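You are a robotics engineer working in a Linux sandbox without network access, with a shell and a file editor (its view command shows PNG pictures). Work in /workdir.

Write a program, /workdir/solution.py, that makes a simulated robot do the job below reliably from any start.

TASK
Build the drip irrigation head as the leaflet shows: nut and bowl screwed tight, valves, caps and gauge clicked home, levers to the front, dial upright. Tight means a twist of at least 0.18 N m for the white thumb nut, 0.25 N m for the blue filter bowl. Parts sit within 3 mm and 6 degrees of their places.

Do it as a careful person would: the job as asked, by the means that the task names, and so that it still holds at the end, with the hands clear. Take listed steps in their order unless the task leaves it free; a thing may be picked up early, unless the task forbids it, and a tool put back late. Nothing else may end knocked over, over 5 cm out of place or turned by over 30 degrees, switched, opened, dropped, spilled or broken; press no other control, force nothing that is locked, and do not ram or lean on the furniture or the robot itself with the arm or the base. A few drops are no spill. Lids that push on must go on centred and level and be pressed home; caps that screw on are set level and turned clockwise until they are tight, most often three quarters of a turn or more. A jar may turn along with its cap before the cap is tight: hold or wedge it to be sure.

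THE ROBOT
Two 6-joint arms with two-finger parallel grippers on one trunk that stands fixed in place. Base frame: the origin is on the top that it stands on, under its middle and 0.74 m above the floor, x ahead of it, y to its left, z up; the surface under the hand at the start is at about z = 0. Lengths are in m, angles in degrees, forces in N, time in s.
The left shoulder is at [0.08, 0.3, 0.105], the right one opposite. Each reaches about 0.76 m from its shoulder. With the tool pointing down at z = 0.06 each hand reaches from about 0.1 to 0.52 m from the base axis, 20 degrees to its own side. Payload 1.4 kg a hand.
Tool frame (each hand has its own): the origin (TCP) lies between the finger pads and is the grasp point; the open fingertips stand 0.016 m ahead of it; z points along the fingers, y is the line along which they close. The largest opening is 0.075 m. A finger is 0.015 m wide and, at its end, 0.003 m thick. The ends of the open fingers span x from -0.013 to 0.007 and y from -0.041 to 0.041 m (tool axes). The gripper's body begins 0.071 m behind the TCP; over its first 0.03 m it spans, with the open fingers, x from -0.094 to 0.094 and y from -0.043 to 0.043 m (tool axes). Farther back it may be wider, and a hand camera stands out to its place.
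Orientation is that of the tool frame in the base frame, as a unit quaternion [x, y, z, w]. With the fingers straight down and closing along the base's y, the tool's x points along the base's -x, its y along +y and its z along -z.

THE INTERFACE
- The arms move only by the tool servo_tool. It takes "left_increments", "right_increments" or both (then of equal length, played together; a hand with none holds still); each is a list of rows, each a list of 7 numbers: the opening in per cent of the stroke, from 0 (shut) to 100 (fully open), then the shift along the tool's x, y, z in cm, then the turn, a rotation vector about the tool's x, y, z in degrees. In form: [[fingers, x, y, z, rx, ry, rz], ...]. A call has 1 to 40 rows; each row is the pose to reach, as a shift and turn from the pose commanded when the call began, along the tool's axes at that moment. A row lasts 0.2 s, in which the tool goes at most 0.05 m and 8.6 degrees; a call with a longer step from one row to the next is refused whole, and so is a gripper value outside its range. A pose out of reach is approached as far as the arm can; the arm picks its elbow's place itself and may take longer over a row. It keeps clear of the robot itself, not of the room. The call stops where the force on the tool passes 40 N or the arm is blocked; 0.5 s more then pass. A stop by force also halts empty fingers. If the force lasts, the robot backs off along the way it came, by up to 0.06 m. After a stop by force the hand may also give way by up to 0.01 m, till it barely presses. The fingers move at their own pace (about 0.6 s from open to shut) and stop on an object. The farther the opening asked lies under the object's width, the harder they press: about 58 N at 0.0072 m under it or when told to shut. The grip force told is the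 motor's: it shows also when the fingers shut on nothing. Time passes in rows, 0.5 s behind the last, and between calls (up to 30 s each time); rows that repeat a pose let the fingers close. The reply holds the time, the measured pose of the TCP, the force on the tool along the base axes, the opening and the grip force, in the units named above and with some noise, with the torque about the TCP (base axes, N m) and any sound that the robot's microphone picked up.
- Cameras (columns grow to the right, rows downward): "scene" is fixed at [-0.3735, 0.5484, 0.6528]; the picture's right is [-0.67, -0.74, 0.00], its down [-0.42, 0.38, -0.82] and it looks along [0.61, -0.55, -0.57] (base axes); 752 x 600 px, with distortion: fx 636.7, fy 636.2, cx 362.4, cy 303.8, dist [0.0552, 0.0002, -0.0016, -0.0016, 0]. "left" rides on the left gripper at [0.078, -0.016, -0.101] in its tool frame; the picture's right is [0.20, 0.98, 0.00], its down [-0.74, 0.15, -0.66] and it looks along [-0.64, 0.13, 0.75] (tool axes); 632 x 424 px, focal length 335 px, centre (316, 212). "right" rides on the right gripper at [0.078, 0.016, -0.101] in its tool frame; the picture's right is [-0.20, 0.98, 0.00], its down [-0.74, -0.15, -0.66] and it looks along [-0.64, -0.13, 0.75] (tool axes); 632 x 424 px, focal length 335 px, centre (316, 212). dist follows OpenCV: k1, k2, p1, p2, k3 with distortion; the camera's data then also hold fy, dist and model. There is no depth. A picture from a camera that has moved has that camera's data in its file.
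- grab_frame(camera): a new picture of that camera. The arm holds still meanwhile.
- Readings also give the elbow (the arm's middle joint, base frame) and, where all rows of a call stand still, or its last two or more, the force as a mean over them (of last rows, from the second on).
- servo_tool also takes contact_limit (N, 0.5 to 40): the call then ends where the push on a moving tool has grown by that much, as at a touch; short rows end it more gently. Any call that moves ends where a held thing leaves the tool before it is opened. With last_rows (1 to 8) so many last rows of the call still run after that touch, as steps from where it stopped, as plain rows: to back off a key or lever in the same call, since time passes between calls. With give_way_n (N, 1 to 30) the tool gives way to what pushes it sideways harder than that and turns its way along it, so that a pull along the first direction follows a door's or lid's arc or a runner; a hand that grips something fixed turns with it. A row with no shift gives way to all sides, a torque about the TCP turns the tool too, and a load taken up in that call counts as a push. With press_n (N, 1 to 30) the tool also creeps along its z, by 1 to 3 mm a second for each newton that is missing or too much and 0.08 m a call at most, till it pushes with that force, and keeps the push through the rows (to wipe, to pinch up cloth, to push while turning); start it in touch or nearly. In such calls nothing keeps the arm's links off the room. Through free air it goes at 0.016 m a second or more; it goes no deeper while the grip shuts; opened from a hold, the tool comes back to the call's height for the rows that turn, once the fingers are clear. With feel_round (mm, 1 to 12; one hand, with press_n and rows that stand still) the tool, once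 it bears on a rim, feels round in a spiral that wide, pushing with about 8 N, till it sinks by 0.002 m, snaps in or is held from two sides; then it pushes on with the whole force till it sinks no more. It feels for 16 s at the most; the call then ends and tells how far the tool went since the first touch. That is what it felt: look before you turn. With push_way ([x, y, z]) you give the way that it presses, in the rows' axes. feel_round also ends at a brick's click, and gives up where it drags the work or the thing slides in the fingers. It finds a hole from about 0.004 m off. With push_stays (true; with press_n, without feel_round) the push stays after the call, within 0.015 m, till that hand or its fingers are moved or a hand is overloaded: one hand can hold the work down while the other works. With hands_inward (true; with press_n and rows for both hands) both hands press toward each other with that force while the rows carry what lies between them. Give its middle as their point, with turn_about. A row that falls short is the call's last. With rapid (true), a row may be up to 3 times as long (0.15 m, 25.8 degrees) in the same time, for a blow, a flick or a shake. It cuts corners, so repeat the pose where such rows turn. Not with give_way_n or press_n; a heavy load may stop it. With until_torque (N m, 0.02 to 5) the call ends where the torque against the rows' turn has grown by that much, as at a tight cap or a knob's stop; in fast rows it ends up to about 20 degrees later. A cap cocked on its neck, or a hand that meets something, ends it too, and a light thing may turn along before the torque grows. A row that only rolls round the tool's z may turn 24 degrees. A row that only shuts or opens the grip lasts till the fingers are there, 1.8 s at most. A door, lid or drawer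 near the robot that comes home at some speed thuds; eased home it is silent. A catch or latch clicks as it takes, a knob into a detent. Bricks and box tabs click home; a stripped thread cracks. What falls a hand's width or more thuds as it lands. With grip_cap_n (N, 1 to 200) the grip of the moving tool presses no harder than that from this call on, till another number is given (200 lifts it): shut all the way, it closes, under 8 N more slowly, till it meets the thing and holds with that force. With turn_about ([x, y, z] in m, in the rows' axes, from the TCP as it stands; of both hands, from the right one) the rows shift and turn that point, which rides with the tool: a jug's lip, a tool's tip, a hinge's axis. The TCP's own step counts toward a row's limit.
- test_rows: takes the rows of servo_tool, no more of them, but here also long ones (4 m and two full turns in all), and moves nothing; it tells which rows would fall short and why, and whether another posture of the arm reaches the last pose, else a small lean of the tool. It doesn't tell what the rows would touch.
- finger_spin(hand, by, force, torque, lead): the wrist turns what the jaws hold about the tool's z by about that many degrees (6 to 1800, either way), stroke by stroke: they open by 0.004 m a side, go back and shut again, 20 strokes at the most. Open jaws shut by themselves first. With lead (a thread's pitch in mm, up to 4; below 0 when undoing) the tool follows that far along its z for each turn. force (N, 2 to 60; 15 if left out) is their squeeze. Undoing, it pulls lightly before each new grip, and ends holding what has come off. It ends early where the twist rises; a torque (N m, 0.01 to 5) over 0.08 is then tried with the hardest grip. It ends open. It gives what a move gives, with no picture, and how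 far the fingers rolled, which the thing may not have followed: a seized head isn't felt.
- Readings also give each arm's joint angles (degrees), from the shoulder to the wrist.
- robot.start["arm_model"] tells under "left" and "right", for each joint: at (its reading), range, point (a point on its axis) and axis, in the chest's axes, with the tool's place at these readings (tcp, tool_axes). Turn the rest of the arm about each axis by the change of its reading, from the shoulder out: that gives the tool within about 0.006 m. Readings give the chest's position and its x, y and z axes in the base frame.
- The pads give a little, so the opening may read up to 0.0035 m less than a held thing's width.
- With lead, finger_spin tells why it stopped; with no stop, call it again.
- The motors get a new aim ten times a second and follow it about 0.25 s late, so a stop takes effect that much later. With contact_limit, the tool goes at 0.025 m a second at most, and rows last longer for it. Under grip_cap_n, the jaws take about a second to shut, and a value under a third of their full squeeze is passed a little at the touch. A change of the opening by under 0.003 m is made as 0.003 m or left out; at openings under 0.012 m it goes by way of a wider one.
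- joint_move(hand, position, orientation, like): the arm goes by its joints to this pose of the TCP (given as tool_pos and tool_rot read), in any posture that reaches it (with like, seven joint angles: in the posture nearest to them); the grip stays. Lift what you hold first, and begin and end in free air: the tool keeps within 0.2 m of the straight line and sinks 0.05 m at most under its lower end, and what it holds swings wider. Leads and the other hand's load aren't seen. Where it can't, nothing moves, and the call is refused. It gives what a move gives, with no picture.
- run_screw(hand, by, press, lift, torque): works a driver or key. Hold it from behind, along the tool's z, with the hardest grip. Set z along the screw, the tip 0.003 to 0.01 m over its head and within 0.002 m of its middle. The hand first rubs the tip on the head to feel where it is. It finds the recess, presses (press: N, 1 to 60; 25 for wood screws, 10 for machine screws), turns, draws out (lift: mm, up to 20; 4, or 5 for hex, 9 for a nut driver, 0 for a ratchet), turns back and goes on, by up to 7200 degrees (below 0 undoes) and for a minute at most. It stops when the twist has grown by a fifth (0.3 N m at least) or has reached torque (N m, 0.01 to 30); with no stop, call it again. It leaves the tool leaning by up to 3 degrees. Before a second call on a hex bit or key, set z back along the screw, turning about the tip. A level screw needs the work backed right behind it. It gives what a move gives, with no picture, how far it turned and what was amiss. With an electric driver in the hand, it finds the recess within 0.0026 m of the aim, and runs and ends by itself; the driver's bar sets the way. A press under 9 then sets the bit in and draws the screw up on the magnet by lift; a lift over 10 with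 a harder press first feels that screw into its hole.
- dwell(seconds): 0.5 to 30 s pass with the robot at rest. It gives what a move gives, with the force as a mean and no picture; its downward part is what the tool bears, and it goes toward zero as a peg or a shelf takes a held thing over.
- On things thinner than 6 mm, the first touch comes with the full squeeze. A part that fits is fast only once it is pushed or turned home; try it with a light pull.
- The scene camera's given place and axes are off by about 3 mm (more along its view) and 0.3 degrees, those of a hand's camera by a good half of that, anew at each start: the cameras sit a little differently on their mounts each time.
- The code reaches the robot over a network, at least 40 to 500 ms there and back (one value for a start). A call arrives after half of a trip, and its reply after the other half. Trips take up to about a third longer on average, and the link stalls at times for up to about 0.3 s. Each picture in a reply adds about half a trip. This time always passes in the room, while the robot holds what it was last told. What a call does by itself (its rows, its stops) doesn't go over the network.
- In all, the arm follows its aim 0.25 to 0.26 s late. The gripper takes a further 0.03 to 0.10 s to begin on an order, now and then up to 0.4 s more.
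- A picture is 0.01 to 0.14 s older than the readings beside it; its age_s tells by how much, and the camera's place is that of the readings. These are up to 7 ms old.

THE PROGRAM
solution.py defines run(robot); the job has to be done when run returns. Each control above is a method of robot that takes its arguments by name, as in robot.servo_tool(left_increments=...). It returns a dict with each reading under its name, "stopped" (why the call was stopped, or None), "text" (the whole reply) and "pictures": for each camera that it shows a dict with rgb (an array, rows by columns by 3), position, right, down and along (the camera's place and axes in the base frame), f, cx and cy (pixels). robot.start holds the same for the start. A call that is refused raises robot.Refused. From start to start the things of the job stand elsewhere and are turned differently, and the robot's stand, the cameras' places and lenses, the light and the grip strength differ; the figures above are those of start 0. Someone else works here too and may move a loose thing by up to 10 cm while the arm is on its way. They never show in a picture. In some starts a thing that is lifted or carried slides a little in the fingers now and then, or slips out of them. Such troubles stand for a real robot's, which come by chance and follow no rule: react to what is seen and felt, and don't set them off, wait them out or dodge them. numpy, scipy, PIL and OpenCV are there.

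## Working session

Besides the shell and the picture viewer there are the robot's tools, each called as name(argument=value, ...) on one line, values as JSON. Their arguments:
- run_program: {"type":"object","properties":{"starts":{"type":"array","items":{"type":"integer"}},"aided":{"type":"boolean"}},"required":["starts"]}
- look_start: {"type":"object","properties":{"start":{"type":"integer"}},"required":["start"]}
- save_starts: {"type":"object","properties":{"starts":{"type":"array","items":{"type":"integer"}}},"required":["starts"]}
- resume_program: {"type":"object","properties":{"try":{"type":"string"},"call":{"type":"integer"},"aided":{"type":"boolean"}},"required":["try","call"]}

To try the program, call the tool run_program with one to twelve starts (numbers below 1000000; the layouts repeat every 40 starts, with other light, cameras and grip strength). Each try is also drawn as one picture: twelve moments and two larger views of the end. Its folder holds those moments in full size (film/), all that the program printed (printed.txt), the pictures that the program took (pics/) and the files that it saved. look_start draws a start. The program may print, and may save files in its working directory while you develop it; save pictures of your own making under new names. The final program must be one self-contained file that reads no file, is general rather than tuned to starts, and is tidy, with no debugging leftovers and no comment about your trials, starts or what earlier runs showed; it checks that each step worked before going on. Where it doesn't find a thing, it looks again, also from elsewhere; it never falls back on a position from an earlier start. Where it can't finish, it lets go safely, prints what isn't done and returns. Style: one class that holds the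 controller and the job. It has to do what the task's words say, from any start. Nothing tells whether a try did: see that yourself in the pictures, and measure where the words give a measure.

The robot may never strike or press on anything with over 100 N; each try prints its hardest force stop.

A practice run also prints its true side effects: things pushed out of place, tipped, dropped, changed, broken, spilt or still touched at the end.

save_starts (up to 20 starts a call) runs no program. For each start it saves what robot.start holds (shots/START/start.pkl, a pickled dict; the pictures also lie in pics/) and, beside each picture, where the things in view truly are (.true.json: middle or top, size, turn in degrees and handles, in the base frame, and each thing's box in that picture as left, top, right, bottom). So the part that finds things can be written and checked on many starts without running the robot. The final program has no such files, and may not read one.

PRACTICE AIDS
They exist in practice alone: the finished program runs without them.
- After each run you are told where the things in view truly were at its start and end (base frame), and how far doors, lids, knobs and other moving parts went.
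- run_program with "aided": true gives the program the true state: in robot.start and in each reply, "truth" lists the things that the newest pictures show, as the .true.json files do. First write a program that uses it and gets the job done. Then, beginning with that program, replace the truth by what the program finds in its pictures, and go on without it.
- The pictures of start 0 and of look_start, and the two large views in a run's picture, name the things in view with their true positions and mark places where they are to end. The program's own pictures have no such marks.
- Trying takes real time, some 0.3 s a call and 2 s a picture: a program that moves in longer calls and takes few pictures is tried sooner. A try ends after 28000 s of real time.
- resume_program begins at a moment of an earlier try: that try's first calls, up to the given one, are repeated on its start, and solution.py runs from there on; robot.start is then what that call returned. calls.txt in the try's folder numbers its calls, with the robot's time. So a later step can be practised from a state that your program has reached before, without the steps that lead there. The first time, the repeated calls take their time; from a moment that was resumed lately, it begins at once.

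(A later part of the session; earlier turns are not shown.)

```bash
cd /workdir; sed -n 216,430p src/60_do.py; cat src/90_run.py
```

```text
            print("  harder", twist_between(tool, self.tool_of(arm)) / UNITS, arm.force, self.versus(RING, seat.pose))  # dev
        self.relax(arm)

    # ------------------------------------------------------------ screwing

    def best_stroke(self, part, seat):
        """The arm that can turn the part farthest at a time, and its tool poses along that stroke."""
        tilts = np.array([0, 8, -8, 16, -16, 24, -24]) * DEG
        grasps = pose(seat.thread.grip * Z, about(2, -SPINS)[:, None] @ about(1, np.pi - tilts)) @ pose(-PADS)
        place = make_place(part.kind, seat.loose.pose)
        place.rise, strokes = -0.005, []
        for arm in self.arms:
            costs = self.grasp_costs(arm, part, place, grasps)
            for first, tilt in np.argwhere(np.isfinite(costs)):
                spins = np.roll(np.arange(len(SPINS)), -first)
                spins = spins[:np.argmin(np.isfinite(costs[spins, tilt]))]
                merit = len(spins) - 0.25 * costs[spins, tilt].sum() - abs(tilts[tilt]) / (5 * DEG)
                if len(spins) > 3:
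                    strokes.append((merit, arm, place.pose @ grasps[spins, tilt]))
        if not strokes:
            raise Trouble("neither hand can turn the %s" % part.kind.name)
        return max(strokes, key=lambda stroke: stroke[0])[1:]

    def withstands(self, arm, tool, axis, twist):
        """Turns the gripped part on in small steps, and tells whether it holds out against that twist."""
        held = 0
        for angle in np.arange(3, 25, 3) * DEG:
            self.follow(arm, [self.angles_for(arm, motion(axis, np.r_[0, 0, -0.003, -angle * Z]) @ tool)], 0.3, 2, True)
            print("  firm %.0f" % (angle / DEG), arm.twist, twist_between(tool, self.tool_of(arm)) / UNITS)  # dev
            held += arm.twist > twist
            if held == 2 or arm.twist > 1.3 * twist:
                return True
        return False

    def screw_tight(self, part, seat):
        """Turns the part clockwise, stroke by stroke, until it takes clearly more twist than it has to hold."""
        kind, thread = part.kind, seat.thread
        arm, tools = self.best_stroke(part, seat)
        at = door = int(np.abs(self.angles_for(arm, tools)[:, 5]).argmin())
        travel, step = seat.loose.pose[2, 3] - seat.pose[2, 3], thread.pitch / len(SPINS)
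        sunk = np.clip(seat.loose.pose[2, 3] - part.pose[2, 3], 0, travel)
        opening, self.trying = min(kind.width + 0.015, STROKE), tools[door]
        self.take_over(arm)
        self.travel(arm, self.leaning(arm, shifted(tools[door], (kind.height - thread.grip + 0.02) * Z), PADS), opening)
        self.look(arm)
        self.glide(arm, shifted(tools[door], -sunk * Z))
        print("  stroke", arm.name, len(tools), door, "lean %.0f" % (angle_between(tools[0, :3, 2], -Z) / DEG))  # dev
        twists, firm, tight = [], False, False
        for _ in range(int((travel + 3 * thread.pitch) / step / (len(tools) - 1)) + 4):
            stroke = shifted(tools, -min(sunk, travel) * Z)
            self.follow(arm, self.angles_for(arm, stroke[at::-1]), hold=2)
            self.trim(arm, PADS, apply(stroke[0], PADS), 1.2 * MM)
            self.squeeze(arm, kind.width, np.interp((sunk - travel) / thread.pitch, (1, 3), (30, 58)) if firm else 22, kind.name)
            running = np.clip(np.median(twists), 0.04, 0.14) if twists else 0.1
            tight = firm and self.withstands(arm, self.tool_of(arm), seat.pose[:3, 3], running + 1.5 * thread.twist)
            if not tight:
                pace = 1.0 if sunk + len(tools) * step < travel - 0.2 * thread.pitch else 0.55
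                path = self.angles_for(arm, shifted(stroke[1 + firm:], -0.004 * Z))
                stopped = self.follow(arm, path, pace, 2, True, until_torque=0.16)["stopped"]
                twists.append(arm.twist)
            at = int(length(twist_between(self.tool_of(arm), stroke)[:, 3:]).argmin())
            sunk += at * step
            print("  stroke at %d sunk %.1f" % (at, sunk / MM), arm.twist, twist_between(stroke[at], self.tool_of(arm)) / UNITS, self.versus(kind, seat.pose))  # dev
            arm.opening = opening
            self.relax(arm, 3)
            if tight:
                break
            firm = bool(stopped) or twists[-1] > running + 0.12 or sunk > travel + 0.7 * thread.pitch
        self.follow(arm, self.angles_for(arm, stroke[np.linspace(at, door, abs(at - door) + 1, dtype=int)]), hold=2)
        self.glide(arm, shifted(stroke[door], max(kind.height - thread.grip + 0.02, 0.05) * Z))
        part.pose = seat.pose
        if not tight:
            raise Trouble("the %s does not come tight" % kind.name)

    # ------------------------------------------------------------ the job

    def tick_off(self, part, seat):
        part.pose, part.fitted, seat.done = turned_like(seat.pose, part.pose), True, True

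    def inspect_ring(self, arm, part, seat):
        """Looks how the ring lies round the neck, and ticks its seat off if it is down on the shoulder."""
        tool = self.tool_of(arm)
        self.glide(arm, shifted(tool, (0.17 - tool[2, 3]) * Z), touching=True)
        for _ in range(3):
            view = self.look_at(arm, seat.pose[:3, 3] + 0.01 * Z)
            others = self.surroundings(view, but=part)
            down = fit_model(view, RING.shape, shifted(seat.pose, MM * Z), spread([0.7 * MM] * 3, [DEG] * 3), others, 0, (3, 2, 2))
            fit = find_ring(view, [*(self.bench @ RING_ON_NECK), shifted(seat.pose, 0.02 * Z)], others)
            print("  ring %.2f %.2f n %d tilt %.0f high %.0f z %.1f" % (down.score, fit.score, fit.count, np.arccos(fit.pose[2, 2]) / DEG, np.arctan2(-fit.pose[1, 2], -fit.pose[0, 2]) / DEG, fit.pose[2, 3] / MM), self.versus(RING, seat.pose))  # dev
            if down.score > max(fit.score - 0.17, 0.5):
                return self.tick_off(part, seat)
            if fit.score > 0.55:
                part.pose = fit.pose
                return None
        self.forget(part)
        raise Trouble("the ring is not on the neck")

    def inspect(self, arm, part, seat):
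        """Looks whether the part sits at its seat, and if so ticks the seat off."""
        view, kind = self.look(arm), part.kind
        doubt = spread(np.array([0.5, 0.5, 3]) * MM, np.array([2, 2, 0.01]) * DEG)
        fit = max((fit_model(view, kind.shape, shifted(seat.pose, rise * Z), doubt, self.surroundings(view, but=part))
                   for rise in (0, 0.004, 0.008)), key=lambda fit: fit.score)
        miss = twist_between(seat.pose, fit.pose)
        print("  inspect %s score %.2f n %d" % (kind.name, fit.score, fit.count), miss / UNITS, self.versus(kind, seat.pose))  # dev
        if fit.score < 0.35 or length(miss[:3]) > 0.003:
            self.take_stock(view, seat.pose[:3, 3])
            raise Trouble("the %s does not sit right" % kind.name)
        self.tick_off(part, seat)

    def advance(self, seat):
        """Takes a part one move nearer to being fitted at the seat."""
        if self.busy.load is None:
            part = seat.part = self.choose_part(seat)
            away = length((part.pose - seat.pose)[:2, 3])
            if seat.thread and away < 0.004:
                self.screw_tight(part, seat)
                return self.inspect(self.busy, part, seat)
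            if part.kind is RING and away < 0.01:
                self.press_ring(part, seat)
                return self.inspect_ring(self.busy, part, seat)
            self.pick_up(part, self.reach_for(part, seat))
        arm, part = self.busy, self.busy.load
        if not self.deliver(arm).final or seat.thread:
            return
        if seat.final.pushed:
            self.tick_off(part, seat)
        elif part.kind is RING:
            self.inspect_ring(arm, part, seat)
        else:
            self.inspect(arm, part, seat)

    def deliver(self, arm):
        """Brings the load to its next place, and returns that place."""
        place, target = self.carry(arm)
        print("  to", "final" if place.final else "spare", target[:3, 3] / MM, "lean %.0f" % (angle_between(self.holding_at(arm, target)[:3, 2], -Z) / DEG))  # dev
        self.snaps = 0
        self.places_used.append(place)
        self.set_down(arm, place, target)
        self.let_go(arm, target)
        return place

    def back_off(self):
        """After a trouble, lifts the hand clear and notes its pose as one to avoid."""
        arm = self.busy
        if self.trying is not None:
            self.failed.append(self.trying)
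        self.trying = None
        if arm.load is not None:
            arm.load.troubles += 1
            if arm.load.troubles > 1:
                self.send_aside(arm.load)
        elif arm.opening < 0.001:
            self.set_fingers(arm, max(arm.gap + 0.012, 0.02))
        if self.tool_of(arm)[2, 3] < 0.22:
            self.draw_back(arm)

    def persist(self, step, done, troubles):
        """Repeats the step until done() holds, backing off after each trouble; tells whether it came to that."""
        pending = None
        for _ in range(troubles + 12):
            try:
                if pending is not None:
                    pending = None
                    self.back_off()
                if done() or not troubles:
                    break
                step()
            except Trouble as trouble:
                print("Trouble: %s." % trouble)
                pending, troubles = trouble, max(troubles - 1, 0)
        return done()

    def fill(self, seat):
        self.failed, self.places_used, self.last_seen = [], [], None
        if not self.persist(lambda: self.advance(seat), lambda: seat.done, 10):
            raise Trouble("the %s could not be fitted" % seat.kind.name)

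    def prepare(self):
        self.find_bench()
        self.make_seats()
        for arm in self.arms:
            self.find_errors(arm)
        self.search(self.all_found)

    def clear_away(self):
        """Puts down what a hand still holds, and parks both arms."""
        def step():
            arm = self.busy
            if arm.load is not None:
                self.send_aside(arm.load)
                self.deliver(arm)
            self.take_over(self.other(arm))
            self.take_over(arm)

        def parked():
            return all(arm.load is None and np.abs(arm.q - parked_posture(arm)).max() <= 5 * DEG for arm in self.arms)

        self.persist(step, parked, 4)

    def build(self):
        try:
            self.prepare()
            for seat in self.seats:
                self.fill(seat)
        except Trouble as trouble:
            print("Stopped: %s." % trouble)
        self.clear_away()
        left = [seat.kind.name for seat in self.seats if not seat.done] if self.seats else ["all parts"]
        print("Not fitted: %s." % ", ".join(left) if left else "The head is built.")


def run(robot):
    Assembler(robot).build()
```

```bash
cd /workdir; cat src/26_parts.py; cat src/10_models.py
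```

```text
# How things look against the bench: their range of brightness, two hue parts, and the spread of these.
TINTS = np.array([[-0.55, 0.1, 0, 0, 0.07], [0.16, 1, -0.05, -0.16, 0.07], [-3, -0.6, -0.07, -0.21, 0.11],
                  [-1.4, -0.05, 0.23, 0.35, 0.09], [-2, -0.25, 1.0, 0.45, 0.22], [-1.5, -0.15, 0.63, 1.05, 0.15],
                  [-1.7, 0, 0.2, 1.1, 0.25], [-2, -0.25, -0.88, 0, 0.24], [-1.8, -0.2, -0.52, -0.98, 0.28]], np.float32)
PLAIN, WHITE = range(2)


def misfits(tint):
    """How unlike each of the tints a colour code is."""
    low, high, first, second, width = TINTS.T.reshape((5, -1) + (1,) * (tint.ndim - 1))
    beyond = np.maximum(low - tint[..., 0], 0) + np.maximum(tint[..., 0] - high, 0)
    return (beyond / 0.06) ** 2 + ((tint[..., 1] - first) ** 2 + (tint[..., 2] - second) ** 2) / width ** 2


def tint_of(colour):
    return misfits(colour_code(np.log((np.asarray(colour) + 12.0) / np.add(COLOURS["bench"], 12)))).argmin(0)


def enlarged(view, values, stride):
    small = values.reshape(tuple(-(-view.size[::-1] // stride)) + values.shape[1:]).astype(np.float32)
    return cv2.warpAffine(small, np.eye(2, 3) * stride, tuple(view.size), borderMode=cv2.BORDER_REPLICATE)


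def grown(mask, radius):
    return cv2.dilate(np.uint8(mask), cv2.getStructuringElement(cv2.MORPH_ELLIPSE, (2 * radius + 1,) * 2)) > 0


def weigh_colours(view, bench, known, unknown):
    """Notes, for each tint and pixel, how much better it explains the picture than the bench and the known solids.

    The looks of the unknown solids, and of all beyond the bench, say nothing.
    """
    eye, ways = view.pose[:3, 3], rays(view, pixel_grid(view, 3))
    solids = joined(known, unknown)
    depth, which, colour = cast(solids, eye, ways)
    spots = apply(inverse(bench), eye + depth[:, None] * ways)[:, :2]
    strange = (which >= len(known)) | ((spots < BENCH_TOP[0]) | (spots > BENCH_TOP[1])).any(1) | (depth > 0.75)
    hand = grown(enlarged(view, np.isfinite(screen_depth(view, ways)), 3) > 0.2, 2)
    strange = grown(enlarged(view, strange, 3) > 0.2, 4)
    code = colour_code(np.log(view.image + 12))
    bare = (enlarged(view, which < 0, 3) > 0.9) & ~strange & ~hand
    typical = np.median(code[bare], 0) if bare.sum() > 500 else np.float32([5.0, 0.14, 0.32])
    bare &= (np.abs(code - typical - [-0.16, 0, 0]) < [0.36, 0.1, 0.13]).all(-1)
    sums = cv2.blur(np.float32(np.dstack([code - typical, np.ones(bare.shape)]) * bare[..., None]), (61, 61))
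    sums = cv2.blur(sums, (61, 61))
    view.tint = code - typical - sums[..., :3] / (sums[..., 3:] + 0.02)
    view.misfits = np.minimum(misfits(view.tint), 9)
    tints = np.where(which < 0, PLAIN, tint_of(colour))
    shiny = (which >= 0) & solids["shiny"][which]
    explained = np.where(strange, np.float32(4), np.float32(9))
    for tint, misfit in enumerate(view.misfits):
        shown = grown(enlarged(view, (tints == tint) | shiny & (tint <= WHITE), 3) > 0.2, 2)
        explained = np.where(shown & ~strange, np.minimum(explained, misfit), explained)
    view.gains = np.clip((explained - view.misfits) / 5, -1, 1) * ~hand
    view.unexplained = ~strange


def silhouette(view, shape, others, count=26):
    """Pixels at which the shape shows, with their tints, the area of each and the share that is not hidden."""
    eye, middle = view.pose[:3, 3], shape["centre"].mean(0)
    radius = (length(shape["centre"] - middle) + length(shape["half"][:, 1:])).max()
    corners = project(view, middle + radius * np.vstack([view.pose[:3, :3].T, -view.pose[:3, :3].T]))
    low, high = corners.min(0), corners.max(0)
    pixels = lattice(*np.linspace(low - 0.08 * (high - low), high + 0.08 * (high - low), count).T)
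    ways = rays(view, pixels)
    depth, which, colour = cast(shape, eye, ways)
    pixels, ways, depth, colour = (values[which >= 0] for values in (pixels, ways, depth, colour))
    open_ = inside(view, pixels, 0) & np.isinf(screen_depth(view, ways))
    shown = open_ & (cast(others, eye, ways)[0] > depth - 0.002)
    tints = tint_of(colour)
    return SimpleNamespace(pixels=pixels[shown], tints=tints[shown], area=np.prod(1.16 * (high - low) / (count - 1)),
                           share=shown.sum() / max(len(shown), 1), whole=open_.sum() / max(len(shown), 1))


def gain_of(view, outline, shifts=np.zeros((1, 2))):
    """The area, in pixels, that a silhouette explains at each of the shifts."""
    counted = outline.tints != PLAIN
    x, y = np.moveaxis(np.rint(outline.pixels[counted, None] + shifts).astype(int), -1, 0)
    within = (x >= 0) & (y >= 0) & (x < view.size[0]) & (y < view.size[1])
    return (view.gains[outline.tints[counted, None], y * within, x * within] * within).sum(0) * outline.area


def bare_share(view, outline):
    """The share of a silhouette in which the bench shows instead."""
    x, y = np.rint(outline.pixels[outline.tints != PLAIN]).astype(int).T
    return np.mean(view.misfits[PLAIN, y, x] < 3) if len(x) else 0.0


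def resting_doubt(kind, p, reach):
    """How a part that rests at that pose may lie otherwise, as the covariance of a twist about its foot."""
    upright = abs(p[2, 2]) > 0.95
    spin = 0.01 if kind.turns == 0 or kind is GAUGE else 15
    doubt = spread([reach, reach, 0.6 * MM], np.array([0.3, 0.3, 0.01] if upright else [1.5, 1.5, 10]) * DEG)
    doubt[3:, 3:] += np.outer(p[:3, 2], p[:3, 2]) * (spin * DEG) ** 2
    if p[2, 3] > 0.004 and upright and p[2, 2] > 0:
        doubt[3:5, 3:5] += np.eye(2) * (2.5 * DEG) ** 2
    if kind is RING and p[2, 2] < 0.99:
        doubt += spread([0, 0, 2 * MM], [4 * DEG, 4 * DEG, 0])
    return spread_at(doubt, pose(apply(p, kind.middle)), p[:3, 3])


def read_dial(view, p):
    """The gauge's pose, turned so that it agrees with the dial's needle and figures; None if they don't show."""
    angles = np.arange(0, 360, 3) * DEG
    points = apply(p, np.arange(5, 14)[:, None, None] * MM * heading(angles) + 0.0438 * Z)
    rim = points[-1, ::5]
    if unit(view.pose[:3, 3] - rim[0]) @ p[:3, 2] < 0.4 or not in_sight(view, rim, joined()).all():
        return None
    darkness = -np.log(sample(view.image, project(view, points))[..., 1] + 12)
    darkness -= np.mean([np.roll(darkness, k, 1) for k in range(-7, 8)], 0)
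    needle, figures = darkness[:4].mean(0), darkness[6:].mean(0)
    best = needle.argmax()
    if needle[best] < 0.01 + 1.8 * needle[np.abs(wrap(angles - angles[best])) > 25 * DEG].max():
        return None
    rough = angles[best] - 135 * DEG
    fine = np.angle(figures @ np.exp(8j * angles)) / 8
    return p @ pose(axes=about(2, rough + wrap(fine - rough, 45 * DEG)))


def read_barbs(view, p):
    """The head's pose, turned so that its barbs lie where the picture is darkest; None if that is unclear."""
    if unit(view.pose[:3, 3] - p[:3, 3]) @ p[:3, 2] < 0.5:
        return None
    angles = np.arange(0, 360, 1.5) * DEG
    radius, height = lattice([6.8, 7.8, 8.8], [22.5, 24.5, 26.5, 28.5, 30.5]).T[:, :, None, None] * MM
    points = apply(p, radius * heading(angles + 45 * DEG) + height * Z)
    darkness = -np.log(sample(view.image, project(view, points)).mean(2) + 12).reshape(-1, 60).mean(0)
    darkness = np.mean([np.roll(darkness, k) for k in range(-5, 6)], 0)
    best = angles[darkness.argmax()]
    lead = darkness.max() - darkness[np.abs(wrap(angles[:60] - best, 90 * DEG)) > 22 * DEG].max()
    view.lead = lead  # dev
    return p @ pose(axes=about(2, wrap(best, 90 * DEG))) if lead > 0.09 else None


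def read_turn(view, kind, p):
    """The pose with the turn about the part's axis that the view shows, or None."""
    return read_dial(view, p) if kind is GAUGE else read_barbs(view, p) if kind is HEAD else p


def turned_like(p, old):
    """The pose, turned about its own axis to lie nearest to the old one."""
    across = old[:3, 0] @ p[:3, :3]
    return p @ pose(axes=about(2, np.arctan2(across[1], across[0])))


def wrong_end(view, kind, p):
    """From 0 to 1: how clearly a cap or a head shows the camera its other end than the pose has it."""
    facing = unit(view.pose[:3, 3] - apply(p, kind.middle)) @ p[:3, 2]
    level = (kind.shape[1]["centre"][2] + kind.shape[1]["half"][2]) * (facing > 0)
    circles = [radius * heading(np.arange(12) * 30 * DEG) + level * Z for radius in (0.003, 0.0098)]
    middle, rim = (np.median(np.log(sample(view.image, project(view, apply(p, circle))) + 12)) for circle in circles)
    hollow = np.clip((rim - middle - 0.1) / 0.25, 0, 1)
    return abs(hollow - (facing < 0)) * min(abs(facing) / 0.25, 1)


def judge(view, kind, guess, others):
    """Fits a resting part near the guess, and tells how well its edges and its colours bear that out."""
    fit = fit_model(view, kind.shape, guess, resting_doubt(kind, guess, 4 * MM), others, 0, (4, 2.5, 2))
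    fit.kind, fit.outline = kind, silhouette(view, placed(kind.shape, fit.pose), others, 40)
    fit.gain = gain_of(view, fit.outline)[0]
    fit.cover = fit.gain / (fit.outline.area * max((fit.outline.tints != PLAIN).sum(), 1))
    fit.merit = fit.gain * (0.25 + fit.score)
    if kind is CAP or kind is HEAD:
        fit.merit *= (1 - 0.35 * wrong_end(view, kind, fit.pose)) * (0.9 if fit.pose[2, 2] < -0.5 else 1)
    fit.quality = fit.score * fit.outline.share ** 2 / length(fit.pose[:3, 3] - view.pose[:3, 3])
    return fit


def find_ring(view, guesses, others):
    """The best fit of the ring near any of the guesses."""
    doubt = spread(np.array([1.2, 1.2, 2]) * MM, np.array([4, 4, 0.01]) * DEG)
    rough = sorted((fit_model(view, RING.shape, guess, doubt, others, 0, (4,)) for guess in guesses), key=lambda fit: -fit.score)
    return max((fit_model(view, RING.shape, fit.pose, doubt, others, 0, (3, 2, 2)) for fit in rough[:6]), key=lambda fit: fit.score)


def guesses_at(view, kind, pixel, size, stations, others):
    """The likeliest poses of a part that shows at that pixel: at its stations, or resting on the bench."""
    trials = []
    scale = view.f / length(on_plane(view, pixel, 0.015) - view.pose[:3, 3])
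    reach = 0.3 * max(kind.height, kind.width) * scale + 0.25 * size
    shifts = lattice(*[np.linspace(-reach, reach, 15)] * 2)
    spins = np.arange(0, 360 / kind.turns, 20) * DEG if kind.turns and kind is not GAUGE else np.zeros(1)
    for rest in kind.rests:
        height = apply(rest, kind.middle)[2]
        found = []
        for yaw in spins if abs(rest[2, 2]) > 0.95 else np.arange(0, 360, 20) * DEG:
            p = pose(on_plane(view, pixel, height) * [1, 1, 0], about(2, yaw)) @ rest
            gains = gain_of(view, silhouette(view, placed(kind.shape, p), others[:0], 20), shifts)
            best = on_plane(view, pixel + shifts[gains.argmax()], height)
            found.append((gains.max(), pose(best * [1, 1, 0], about(2, yaw)) @ rest))
        trials += sorted(found, key=lambda trial: -trial[0])[:1 if abs(rest[2, 2]) > 0.95 else 3]
    for station in stations:
        if length(project(view, apply(station, kind.middle)) - pixel) < kind.height * scale + size:
            found = [station @ pose(axes=about(2, yaw)) for yaw in spins]
            gains = [gain_of(view, silhouette(view, placed(kind.shape, p), others), shifts / reach * 3).max() for p in found]
            trials.append((1.15 * max(gains), found[np.argmax(gains)]))
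    return trials


def mark_explained(view, shape):
    """Takes the pixels that a part shows at out of the further search."""
    outline = silhouette(view, shape, shape[:0], 60)
    mask = np.zeros(view.unexplained.shape, np.uint8)
    for x, y in np.rint(outline.pixels).astype(int):
        cv2.circle(mask, (x, y), 2 + int(np.sqrt(outline.area)), 1, -1)
    view.unexplained &= mask == 0
    view.gains[:, mask > 0] = np.minimum(view.gains[:, mask > 0], 0)


def find_parts(view, kinds, stations, others, wanted=lambda point: True):
    """Fits of the parts that explain the patches of colour which are still unexplained."""
    found = []
    for tint in dict.fromkeys(tint_of(COLOURS[kind.colour]) for kind in kinds):
        rivals = [kind for kind in kinds if tint_of(COLOURS[kind.colour]) == tint]
        tried = np.zeros(view.unexplained.shape, bool)
        for _ in range(14):
            patches = np.uint8((view.gains[tint] > 0.6) & (view.misfits[tint] < 4) & view.unexplained & ~tried)
            patches = cv2.morphologyEx(patches, cv2.MORPH_OPEN, np.ones((2, 2)))
            _, labels, stats, centres = cv2.connectedComponentsWithStats(patches)
            spots = on_plane(view, centres, 0.015)
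            areas = stats[:, 4] * (length(spots - view.pose[:3, 3]) / view.f) ** 2
            areas *= [number > 0 and area > 6e-5 and wanted(spot) for number, (area, spot) in enumerate(zip(areas, spots))]
            if not areas.any():
                break
            best = areas.argmax()
            trials = [(gain, kind, p) for kind in rivals
                      for gain, p in guesses_at(view, kind, centres[best], stats[best, 2:4].max(), stations(kind), others)]
            trials.sort(key=lambda trial: -trial[0])
            fits = [judge(view, kind, p, others) for gain, kind, p in trials[:6] if gain > 0.75 * trials[0][0] > 0]
            fit = max(fits, key=lambda fit: fit.merit, default=None)
            if fit is not None and hasattr(view, 'tried'): view.tried.append((fit, fits))  # dev
            if fit is not None and fit.score > 0.35 and fit.cover > 0.45 and fit.outline.share > 0.45 and fit.outline.whole > 0.62:
                found.append(fit)
                mark_explained(view, placed(fit.kind.shape, fit.pose))
                others = joined(others, placed(fit.kind.shape, fit.pose))
            else:
                tried |= labels == best
    return found

# ---------------------------------------------------------------- shapes (in mm)

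COLOURS = {"bench": (185, 172, 140), "orange": (225, 128, 48), "rubber": (165, 62, 45), "wood": (180, 132, 80),
           "grey": (82, 82, 85), "black": (45, 44, 44), "white": (215, 210, 200), "steel": (150, 150, 155),
           "red": (185, 50, 45), "blue": (48, 88, 175), "yellow": (205, 165, 45), "green": (42, 122, 55),
           "bowl": (75, 120, 175), "brass": (170, 135, 60)}
SOLID = np.dtype([("centre", float, 3), ("axes", float, (3, 3)), ("half", float, 3), ("round", bool),
                  ("bore", float), ("colour", float, 3), ("shiny", bool), ("traced", bool), ("top_light", float)])


def rod(span, radius, colour, at=(0, 0), bore=0.0, axis=2, traced=True):
    """A cylinder along an axis; at holds its place along the two axes that follow."""
    axes = np.roll(np.eye(3), (axis + 1) % 3, 0)
    centre = axes @ [at[0], at[1], np.mean(span)] * MM
    half = np.array([radius, radius, (span[1] - span[0]) / 2]) * MM
    return np.array([(centre, axes, half, True, bore * MM, COLOURS[colour], colour == "steel", traced, 0.24)], SOLID)


def block(xs, ys, zs, colour, traced=True):
    spans = np.array([xs, ys, zs], float) * MM
    half = np.abs(spans[:, 1] - spans[:, 0]) / 2
    return np.array([(spans.mean(1), np.eye(3), half, False, 0, COLOURS[colour], colour == "steel", traced, 0.24)], SOLID)


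def joined(*shapes):
    return np.concatenate(shapes) if shapes else np.zeros(0, SOLID)


def placed(shape, p):
    result = shape.copy()
    result["centre"] = apply(p, shape["centre"])
    result["axes"] = p[:3, :3] @ shape["axes"]
    return result


def in_shadow(shape):
    """The shape as it looks between the fingers, which keep the light from above off it."""
    result = shape.copy()
    result["colour"], result["top_light"] = 0.6 * shape["colour"], 0
    return result


def beam(start, end, radius, colour="black"):
    """A cylinder between two points that are given in metres."""
    way = unit(end - start)
    across = unit(np.cross(way, [0.6, 0.48, 0.64]))
    shape = rod((0, length(end - start) / MM), radius, colour, traced=False)
    return placed(shape, pose(start, np.c_[across, np.cross(way, across), way]))


def distance_to(solids, points, limit=0.09):
    """Distance from each point to the nearest solid, told exactly up to the limit."""
    result = np.full(len(points), limit)
    if not len(points):
        return result
    extent = np.einsum("nij,nj->ni", np.abs(solids["axes"]), solids["half"]) + limit
    low, high = solids["centre"] - extent, solids["centre"] + extent
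    x, y, z = np.ascontiguousarray(points.T)
    for k in np.nonzero(((low < points.max(0)) & (high > points.min(0))).all(1))[0]:
        near = np.nonzero((z < high[k, 2]) & (x > low[k, 0]) & (x < high[k, 0]) & (y > low[k, 1]) & (y < high[k, 1]))[0]
        local = np.abs((points[near] - solids["centre"][k]) @ solids["axes"][k])
        if solids["round"][k]:
            local[:, 0], local[:, 1] = np.hypot(local[:, 0], local[:, 1]), 0
        beyond = local - solids["half"][k]
        result[near] = np.minimum(result[near], length(np.maximum(beyond, 0)) + np.minimum(beyond.max(1), 0))
    return result


# The manifold's middle is the origin of the fixtures, and the middle of its foot that of a part.
FILTER_Y, GAUGE_Y = 135, 50
SOCKET_Y = {"red": -20, "blue": -72, "yellow": -124, "green": -176}
RACK_HOLES = np.array([[130, y, 8] for y in (-45, -125, -190, -255, -320)]) * MM
RACK_TOPS = np.array([[130, y, 21.3] for y in (-85, -157, -222, -287)]) * MM
RING_STAND = np.array([-20, 290, 12]) * MM
BENCH_TOP = np.array([[-360, -585], [500, 585]]) * MM
FIXTURES = joined(
    block((-44.2, 44.2), (-219.5, 219.5), (0, 7.1), "steel"),
    rod((-196.8, 190.7), 14, "grey", (24, 0), axis=1),
    rod((190.7, 215.1), 16.2, "blue", (24, 0), axis=1),
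    rod((-212.9, -196.8), 16.1, "grey", (24, 0), axis=1),
    rod((7.1, 48.4), 31.9, "grey", (0, FILTER_Y)),
    rod((48.4, 70), 24.4, "grey", (0, FILTER_Y)),
    rod((70, 124.5), 7.7, "black", (0, FILTER_Y)),
    rod((124.5, 137.3), 3.8, "black", (0, FILTER_Y)),
    rod((30, 56.6), 12, "grey", (0, GAUGE_Y), 6.5),
    *[rod((30, 41.4), 12, "grey", (0, y)) for y in SOCKET_Y.values()],
    *[rod((41.4, 57), 12.3, colour, (0, y), 6.5) for colour, y in SOCKET_Y.items()],
    *[block((13.2 * side, 23 * side), (y - 5, y + 5), (7.1, 28.8), "black") for side in (-1, 1) for y in (87, -46, -150)],
    block((114, 146), (-340.3, -19.7), (0, 21.3), "wood"),
    block((118.6, 141.4), (-19.7, 1.2), (0, 2.8), "steel"),
    block((118.6, 141.4), (-361.2, -340.3), (0, 2.8), "steel"),
    rod((0, 10.6), 27, "wood", (-20, 290)),
    rod((10.6, 15.9), 21.2, "wood", (-20, 290)),
    block((-31.4, -8.6), (242.5, 337.5), (0, 2.8), "steel"))


def lowest_point(shape):
    """Height of the shape's lowest point."""
    slope = np.abs(shape["axes"][:, 2]) * shape["half"]
    reach = np.where(shape["round"], length(slope[:, :2]) + slope[:, 2], slope.sum(1))
    return (shape["centre"][:, 2] - reach).min()


def part_kind(name, colour, shape, height, width, grip, free, rests, turns=0, squeeze=200, rolls=(0,), racked=False):
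    """A kind of part, known by its colour.

    It is gripped across its width at the height grip, and the fingertips may go where its height lies within
    free. It rests on the bench at the tilts given and looks the same in so many turns about its axis (0 for any).
    """
    resting = []
    for tilt in rests:
        for roll in rolls if tilt % 180 else (0,):
            p = pose(axes=about(1, tilt * DEG) @ about(2, roll * DEG)) @ pose([0, 0, -height / 2 * MM])
            resting.append(shifted(p, -lowest_point(placed(shape, p)) * Z))
    return SimpleNamespace(name=name, colour=colour, shape=shape, height=height * MM, width=width * MM, grip=grip * MM,
                           free=np.array(free) * MM, rests=resting, turns=turns, squeeze=squeeze, racked=racked,
                           lever=len(rolls) > 1, middle=np.array([0, 0, height / 2]) * MM)


def valve_kind(colour):
    shape = joined(rod((0, 14.2), 6.1, "black"), rod((14.2, 39.4), 11.1, "black"), rod((39.4, 54.9), 11.2, colour),
                   rod((54.9, 66.3), 5.6, "black"), rod((-17.1, -5), 7.5, colour, (0, 26.3), axis=0),
                   block((-26.1, -17.1), (-2.1, 2.1), (16.3, 37.8), colour))
    return part_kind(colour + " valve", colour, shape, 68, 23, 47, (39, 90), (90, 0), turns=1,
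                     rolls=(-100, 0, 100), racked=True)


def ring_poses(foot, ways):
    """The ring round a post: level at the foot, or cocked in one of the ways (tilt, height, shift to the low side)."""
    cocked = [pose(foot * [1, 1, 0] + MM * (height * Z - shift * high), turn(tilt * DEG * np.cross(high, Z)))
              for high in heading(np.arange(0, 360, 30) * DEG) for tilt, height, shift in ways]
    return np.array([pose(foot), *(cocked @ pose(-RING.middle))])


RING = part_kind("ring", "rubber", rod((0, 5.5), 29.4, "rubber", bore=24.9), 6, 4.5, 4, (-3, 6), (0,))
PACK = part_kind("pack", "orange", rod((0, 13.2), 20.8, "orange", bore=8.4), 14, 42, 8, (0, 14), (0, 90), squeeze=20)
NUT = part_kind("nut", "white", rod((0, 14), 18, "white", bore=3.9), 15, 36, 8, (0, 15), (0, 90), squeeze=35)
CAP = part_kind("cap", "white", joined(rod((0, 11), 11.4, "white", bore=6.5), rod((11, 16.5), 11.4, "white")),
                18, 23, 9, (0, 18), (0, 90, 180))
BOWL = part_kind("bowl", "bowl", joined(rod((0, 22.3), 29.2, "black", bore=25), rod((22.3, 94.6), 28.2, "bowl"),
                                        rod((94.6, 97.1), 28.2, "black"), rod((97.1, 109.4), 6.7, "black")),
                 111, 57, 66, (0, 111), (0, 90.7))
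GAUGE = part_kind("gauge", "black", joined(rod((0, 13.2), 6.2, "brass"), rod((13.2, 27.2), 9, "brass"),
                                           rod((27.2, 43.4), 23.6, "black"), rod((43.4, 43.8), 21.7, "white")),
                  44, 48, 35, (14, 44), (0, 57, 90, 180), turns=1, racked=True)
HEAD = part_kind("head", "black", joined(rod((0, 13), 12.6, "black", bore=6.5), rod((13, 20.8), 12.6, "black"),
                                         *[rod((20.8, 31), 1.7, "black", (x, y)) for x in (-5.5, 5.5) for y in (-5.5, 5.5)]),
                 32, 26, 11, (0, 32), (0, 90, 180), turns=4)
VALVES = {colour: valve_kind(colour) for colour in SOCKET_Y}
KINDS = (BOWL, *VALVES.values(), RING, PACK, GAUGE, HEAD, NUT, CAP)
RING_ON_STAND = ring_poses(RING_STAND, ((15, 17, 2), (29, 20, 5.5)))
RING_ON_NECK = ring_poses(np.array([0, FILTER_Y, 50]) * MM, ((10, 58, 0), (12, 66, 0), (22, 67, 1.5), (31, 67.5, 4)))

MAST = joined(rod((0, 50), 52, "steel", traced=False), rod((50, 100), 40, "black", traced=False),
              beam(np.array([0, 0, 0.07]), np.array([-0.3, 0, 0.75]), 30))
ARM_FOOT = joined(rod((0, 150), 46, "black", (8, 0), traced=False), block((-42, 42), (-104, 104), (0, 8), "black", False))
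FOOT_GUARD = block((-45, 45), (-110, 110), (0, 60), "black", False)
HAND = joined(block((-95, 10), (-70, 70), (-100, -55), "black", False), block((-45, 10), (-55, 55), (-55, 18), "black", False),
              rod((-170, -100), 42, "black", (-44, 0), traced=False), block((10, 102), (-38, 38), (-126, -84), "black", False))

LEAFLET_LEAN = pose(axes=about(1, 28 * DEG))
LEAFLET = joined(placed(block((-3, 12), (-213, 213), (0, 302), "white", False), LEAFLET_LEAN),
                 block((120, 195), (-213, 213), (0, 215), "white", False),
                 block((5, 195), (-213, 213), (0, 10), "white", False))
LEAFLET_PRINT = (" .+...++.........+...       ",
                 " ...  ...... ..  ....       ",
                 ".     ..    ...    ++     ..",
                 "                            ",
                 "          +                 ",
                 " ##++.    +                 ",
                 "   ..+. .+#..  .+..    +.   ",
                 "      ....++++   .. .  .. . ",
                 ".    .++  .+.... ....     # ",
                 " ..                         ",
                 " ..      .     + .+.  . ... ",
                 " +.      ...  .#+... +#++.. ",
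                 " ..+++. .#+..    ..+   ..+. ",
                 "     ..  ...+.......        ",
                 "    #         .. .          ",
                 "   .#  .      ............. ",
                 "   ##++++++   +####+####### ",
                 "  .########   +############ ",
                 "     ..+###+  ............  ",
                 "... ........................")
```

```bash
cd /workdir; cp -r src src_bak_031; cat dev/selfd.py; cat dev/selffit2.py; cat dev/e13.py; cat dev/x_dev.py | head -120
```

```text
from lib import *
import re,collections
T=sum([pickle.load(open(f,'rb')) for f in sorted(glob.glob('/workdir/runs/031_*/tests.pkl'))],[])
class R:
    def note(self,*a,**k): pass
r=R(); r.start=pickle.load(open('/workdir/shots/0/start.pkl','rb')); A=Assembler(r)
for a in A.arms: a.q=parked_posture(a)
D=[]
for t in T:
    m=re.search(r'fall short: row ([\d, ]+) \(row (\d+): ([^;)]*)',t['text'])
    if not m:
        if 'every row' in t['text']: D.append(dict(t,row=None,why='free'))
        continue
    rows=[int(x) for x in m[1].split(',')]
    if int(m[2])>9 and 'meet' in m[3]: D.append(dict(t,row=int(m[2])-1,why='other' if 'other' in m[3] else 'body'))
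if __name__=='__main__':
  for mode in ('own','mast','other'):
    for why in ('body','other','free'):
        v=[]
        for d in D:
            if d['mode']==mode and d['why']==why:
                arm=A.arms[d['arm']=='right']; q=d['qs'][d['row'] if d['row'] else -1]
                ro=A.rooms(arm,q,joined(A.frame(),A.arm_solids(A.other(arm),d['other'])),0.04,floor=-1)[0]; v.append((ro.min()/MM,ro.argmin()))
        if v:
            v=np.array(v); print(mode,why,len(v),np.percentile(v[:,0],[0,2,10,30,50,70,90,98,100]).round(1),collections.Counter(v[:,1].astype(int).tolist()).most_common(7))
from selffit import *
N=['cam',82,-19,-117,42,'tip',-2,39,-9,37,'knu',-2,52,-58,37,'body',-53,25,-67,63,'motor',-44,-130,50,'wrist',50,'fore',50,'box',12,80,50,'upper',20,'mast',30,80,'beam',10,'ofore',20,'ohand',40]
names=[];x0=[]
for v in N:
    if isinstance(v,str): nm=v
    else: names.append(nm); x0.append(v)
x0=np.array(x0,float); names=np.array(names)
def dist2(x,P,gap=75):
    g=lambda n:x[names==n]; n=len(P['p']); M=np.array([1,-1,1,1]); dg=np.outer(np.ones(n)*(gap-75)/2,[0,1,0,0])
    H=np.stack([g('cam')*np.c_[np.ones(n),P['side'],np.ones((n,2))],g('tip')+dg,(g('tip')+dg)*M,g('knu')+dg,(g('knu')+dg)*M,g('body')+0*dg,g('body')*M+0*dg,np.r_[g('motor')[0],0,g('motor')[1:]]+0*dg],1)
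    c=P['p'][:,None]+np.einsum('nij,nkj->nki',P['R'],H[...,:3]); pts=P['pts']
    c=np.concatenate([c,pts[:,4:5],pts[:,3:4],(pts[:,2:3]+pts[:,3:4])/2],1); rad=np.c_[H[...,3],np.tile(np.r_[g('wrist'),g('fore'),g('fore')],(n,1))]
    z=0*P['base']; op=P['op']
    out=[box(c,P['base']*[1,1,0],g('box')),seg(c,pts[:,1],pts[:,2])-g('upper')+np.r_[[0]*8,500,500,500],box(c,P['ob']*[1,1,0],g('box')),seg(c,op[:,1],op[:,2])-g('upper'),
         seg(c,op[:,2],op[:,3])-g('ofore'),seg(c,op[:,3],op[:,3]+250*unit(op[:,4]-op[:,3]))-g('ohand'),cyl(c,z,*g('mast')),seg(c,z+[0,0,70],z+[-300,0,750])-g('beam')]
    return np.stack(out,-1)-rad[...,None]
if __name__=='__main__':
    B=[d for d in D if d['why']!='free']; F=[d for d in D if d['why']=='free']
    PB,PE,PF=prep(B,0),prep([d for d in B if d['row']>16][::2],6),prep(F,0); x=x0.copy()
    for T in (3,1,0.3):
        f=lambda x:np.r_[smin(dist2(x,PB),T),np.minimum(smin(dist2(x,PE),T),0),np.minimum(smin(dist2(x,PF),T),0),0.03*(x-x0),x[names=='upper']-20]
        x=least_squares(f,x,loss='soft_l1',f_scale=2,max_nfev=15,x_scale=5).x
    d=dist2(x,PB); r=smin(d,0); k=d.reshape(len(d),-1).argmin(1)
    for mode in ('own','mast','other'):
      for why in ('body','other'):
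        m=np.array([b['mode']==mode and b['why']==why for b in B])
        if m.any(): print(mode,why,np.percentile(r[m],[0,2,10,50,90,98,100]).round(1),np.bincount(k[m]//8,minlength=11),np.bincount(k[m]%8,minlength=8))
    print('free',np.percentile(smin(dist2(x,PF),0),[0,2,10]).round(1)); print({str(n):x[names==n].round(0).tolist() for n in dict.fromkeys(names)}); np.save('/tmp/self2.npy',x)
def go(robot):
    import time; t0=time.process_time(); w0=time.time()
    A=Assembler(robot)
    class Out(Exception): pass
    read=A.read
    def capped(reply):
        if reply.get('t',0)>CAP_T: raise Out()
        return read(reply)
    A.read=capped
    try:
        A.prepare(); print('prepared',clock(A),[p.kind.name for p in A.parts])
        for seat in A.seats:
            print('==',seat.kind.name,'t %.0f cpu %.0f wall %.0f'%(clock(A),time.process_time()-t0,time.time()-w0))
            t1=clock(A); A.failed,A.places_used,A.last_seen=[],[],None
            if not A.persist(lambda:A.advance(seat),lambda:seat.done or clock(A)-t1>(520 if seat.thread else 330),5) or not seat.done:
                print('GAVE UP',seat.kind.name); A.clear_away()
                if seat.kind in (NUT,BOWL) or A.busy.load is not None: break
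                seat.done=True
            robot.save()
        print('== end t %.0f cpu %.0f wall %.0f'%(clock(A),time.process_time()-t0,time.time()-w0))
        A.clear_away()
    except Out: print('OUT OF TIME')
    except Exception:
        import traceback; print('CRASH',traceback.format_exc())
CAP_T=2400
KIND_OF={'ring':RING,'pack':PACK,'nut':NUT,'cap':CAP,'bowl':BOWL,'gauge':GAUGE,'head':HEAD}
def kind_of(t):
    w=t['name'].split(); return VALVES[w[0]] if w[-1]=='valve' else KIND_OF.get(w[-1])
def true_origin(A):
    c=[t for t in A.robot.start['truth'] if 'ring' in t['name']]
    if c: return np.array([c[0]['centre'][0]+0.02,c[0]['centre'][1]-0.29,0])
    if not hasattr(A,'origin0'):
        c=[t for t in (A.truth or []) if 'ring' in t['name']]
        if not c: return A.bench[:3,3]
        A.origin0=np.array([c[0]['centre'][0]+0.02,c[0]['centre'][1]-0.29,0])
    return A.origin0
def versus(A,kind,p):
    if not A.truth or not A.robot.start.get('truth'): return ''
    c=[t for t in A.truth if kind_of(t) is kind]
    if not c: return '| -'
    mid=apply(pose(true_origin(A))@inverse(A.bench)@p,kind.middle+[-0.008*kind.lever,0,0])
    t=min(c,key=lambda t:length(mid-t['centre']))
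    return '| T d=%s yaw %.0f tilt %.0f z %.0f'%(((t['centre']-mid)/MM).round(0),t['yaw'],t['tilt'],t['foot_top_z'][0]/MM)
def clock(A): return [r['t'] for n,k,r in A.robot.log if 't' in r][-1]
```

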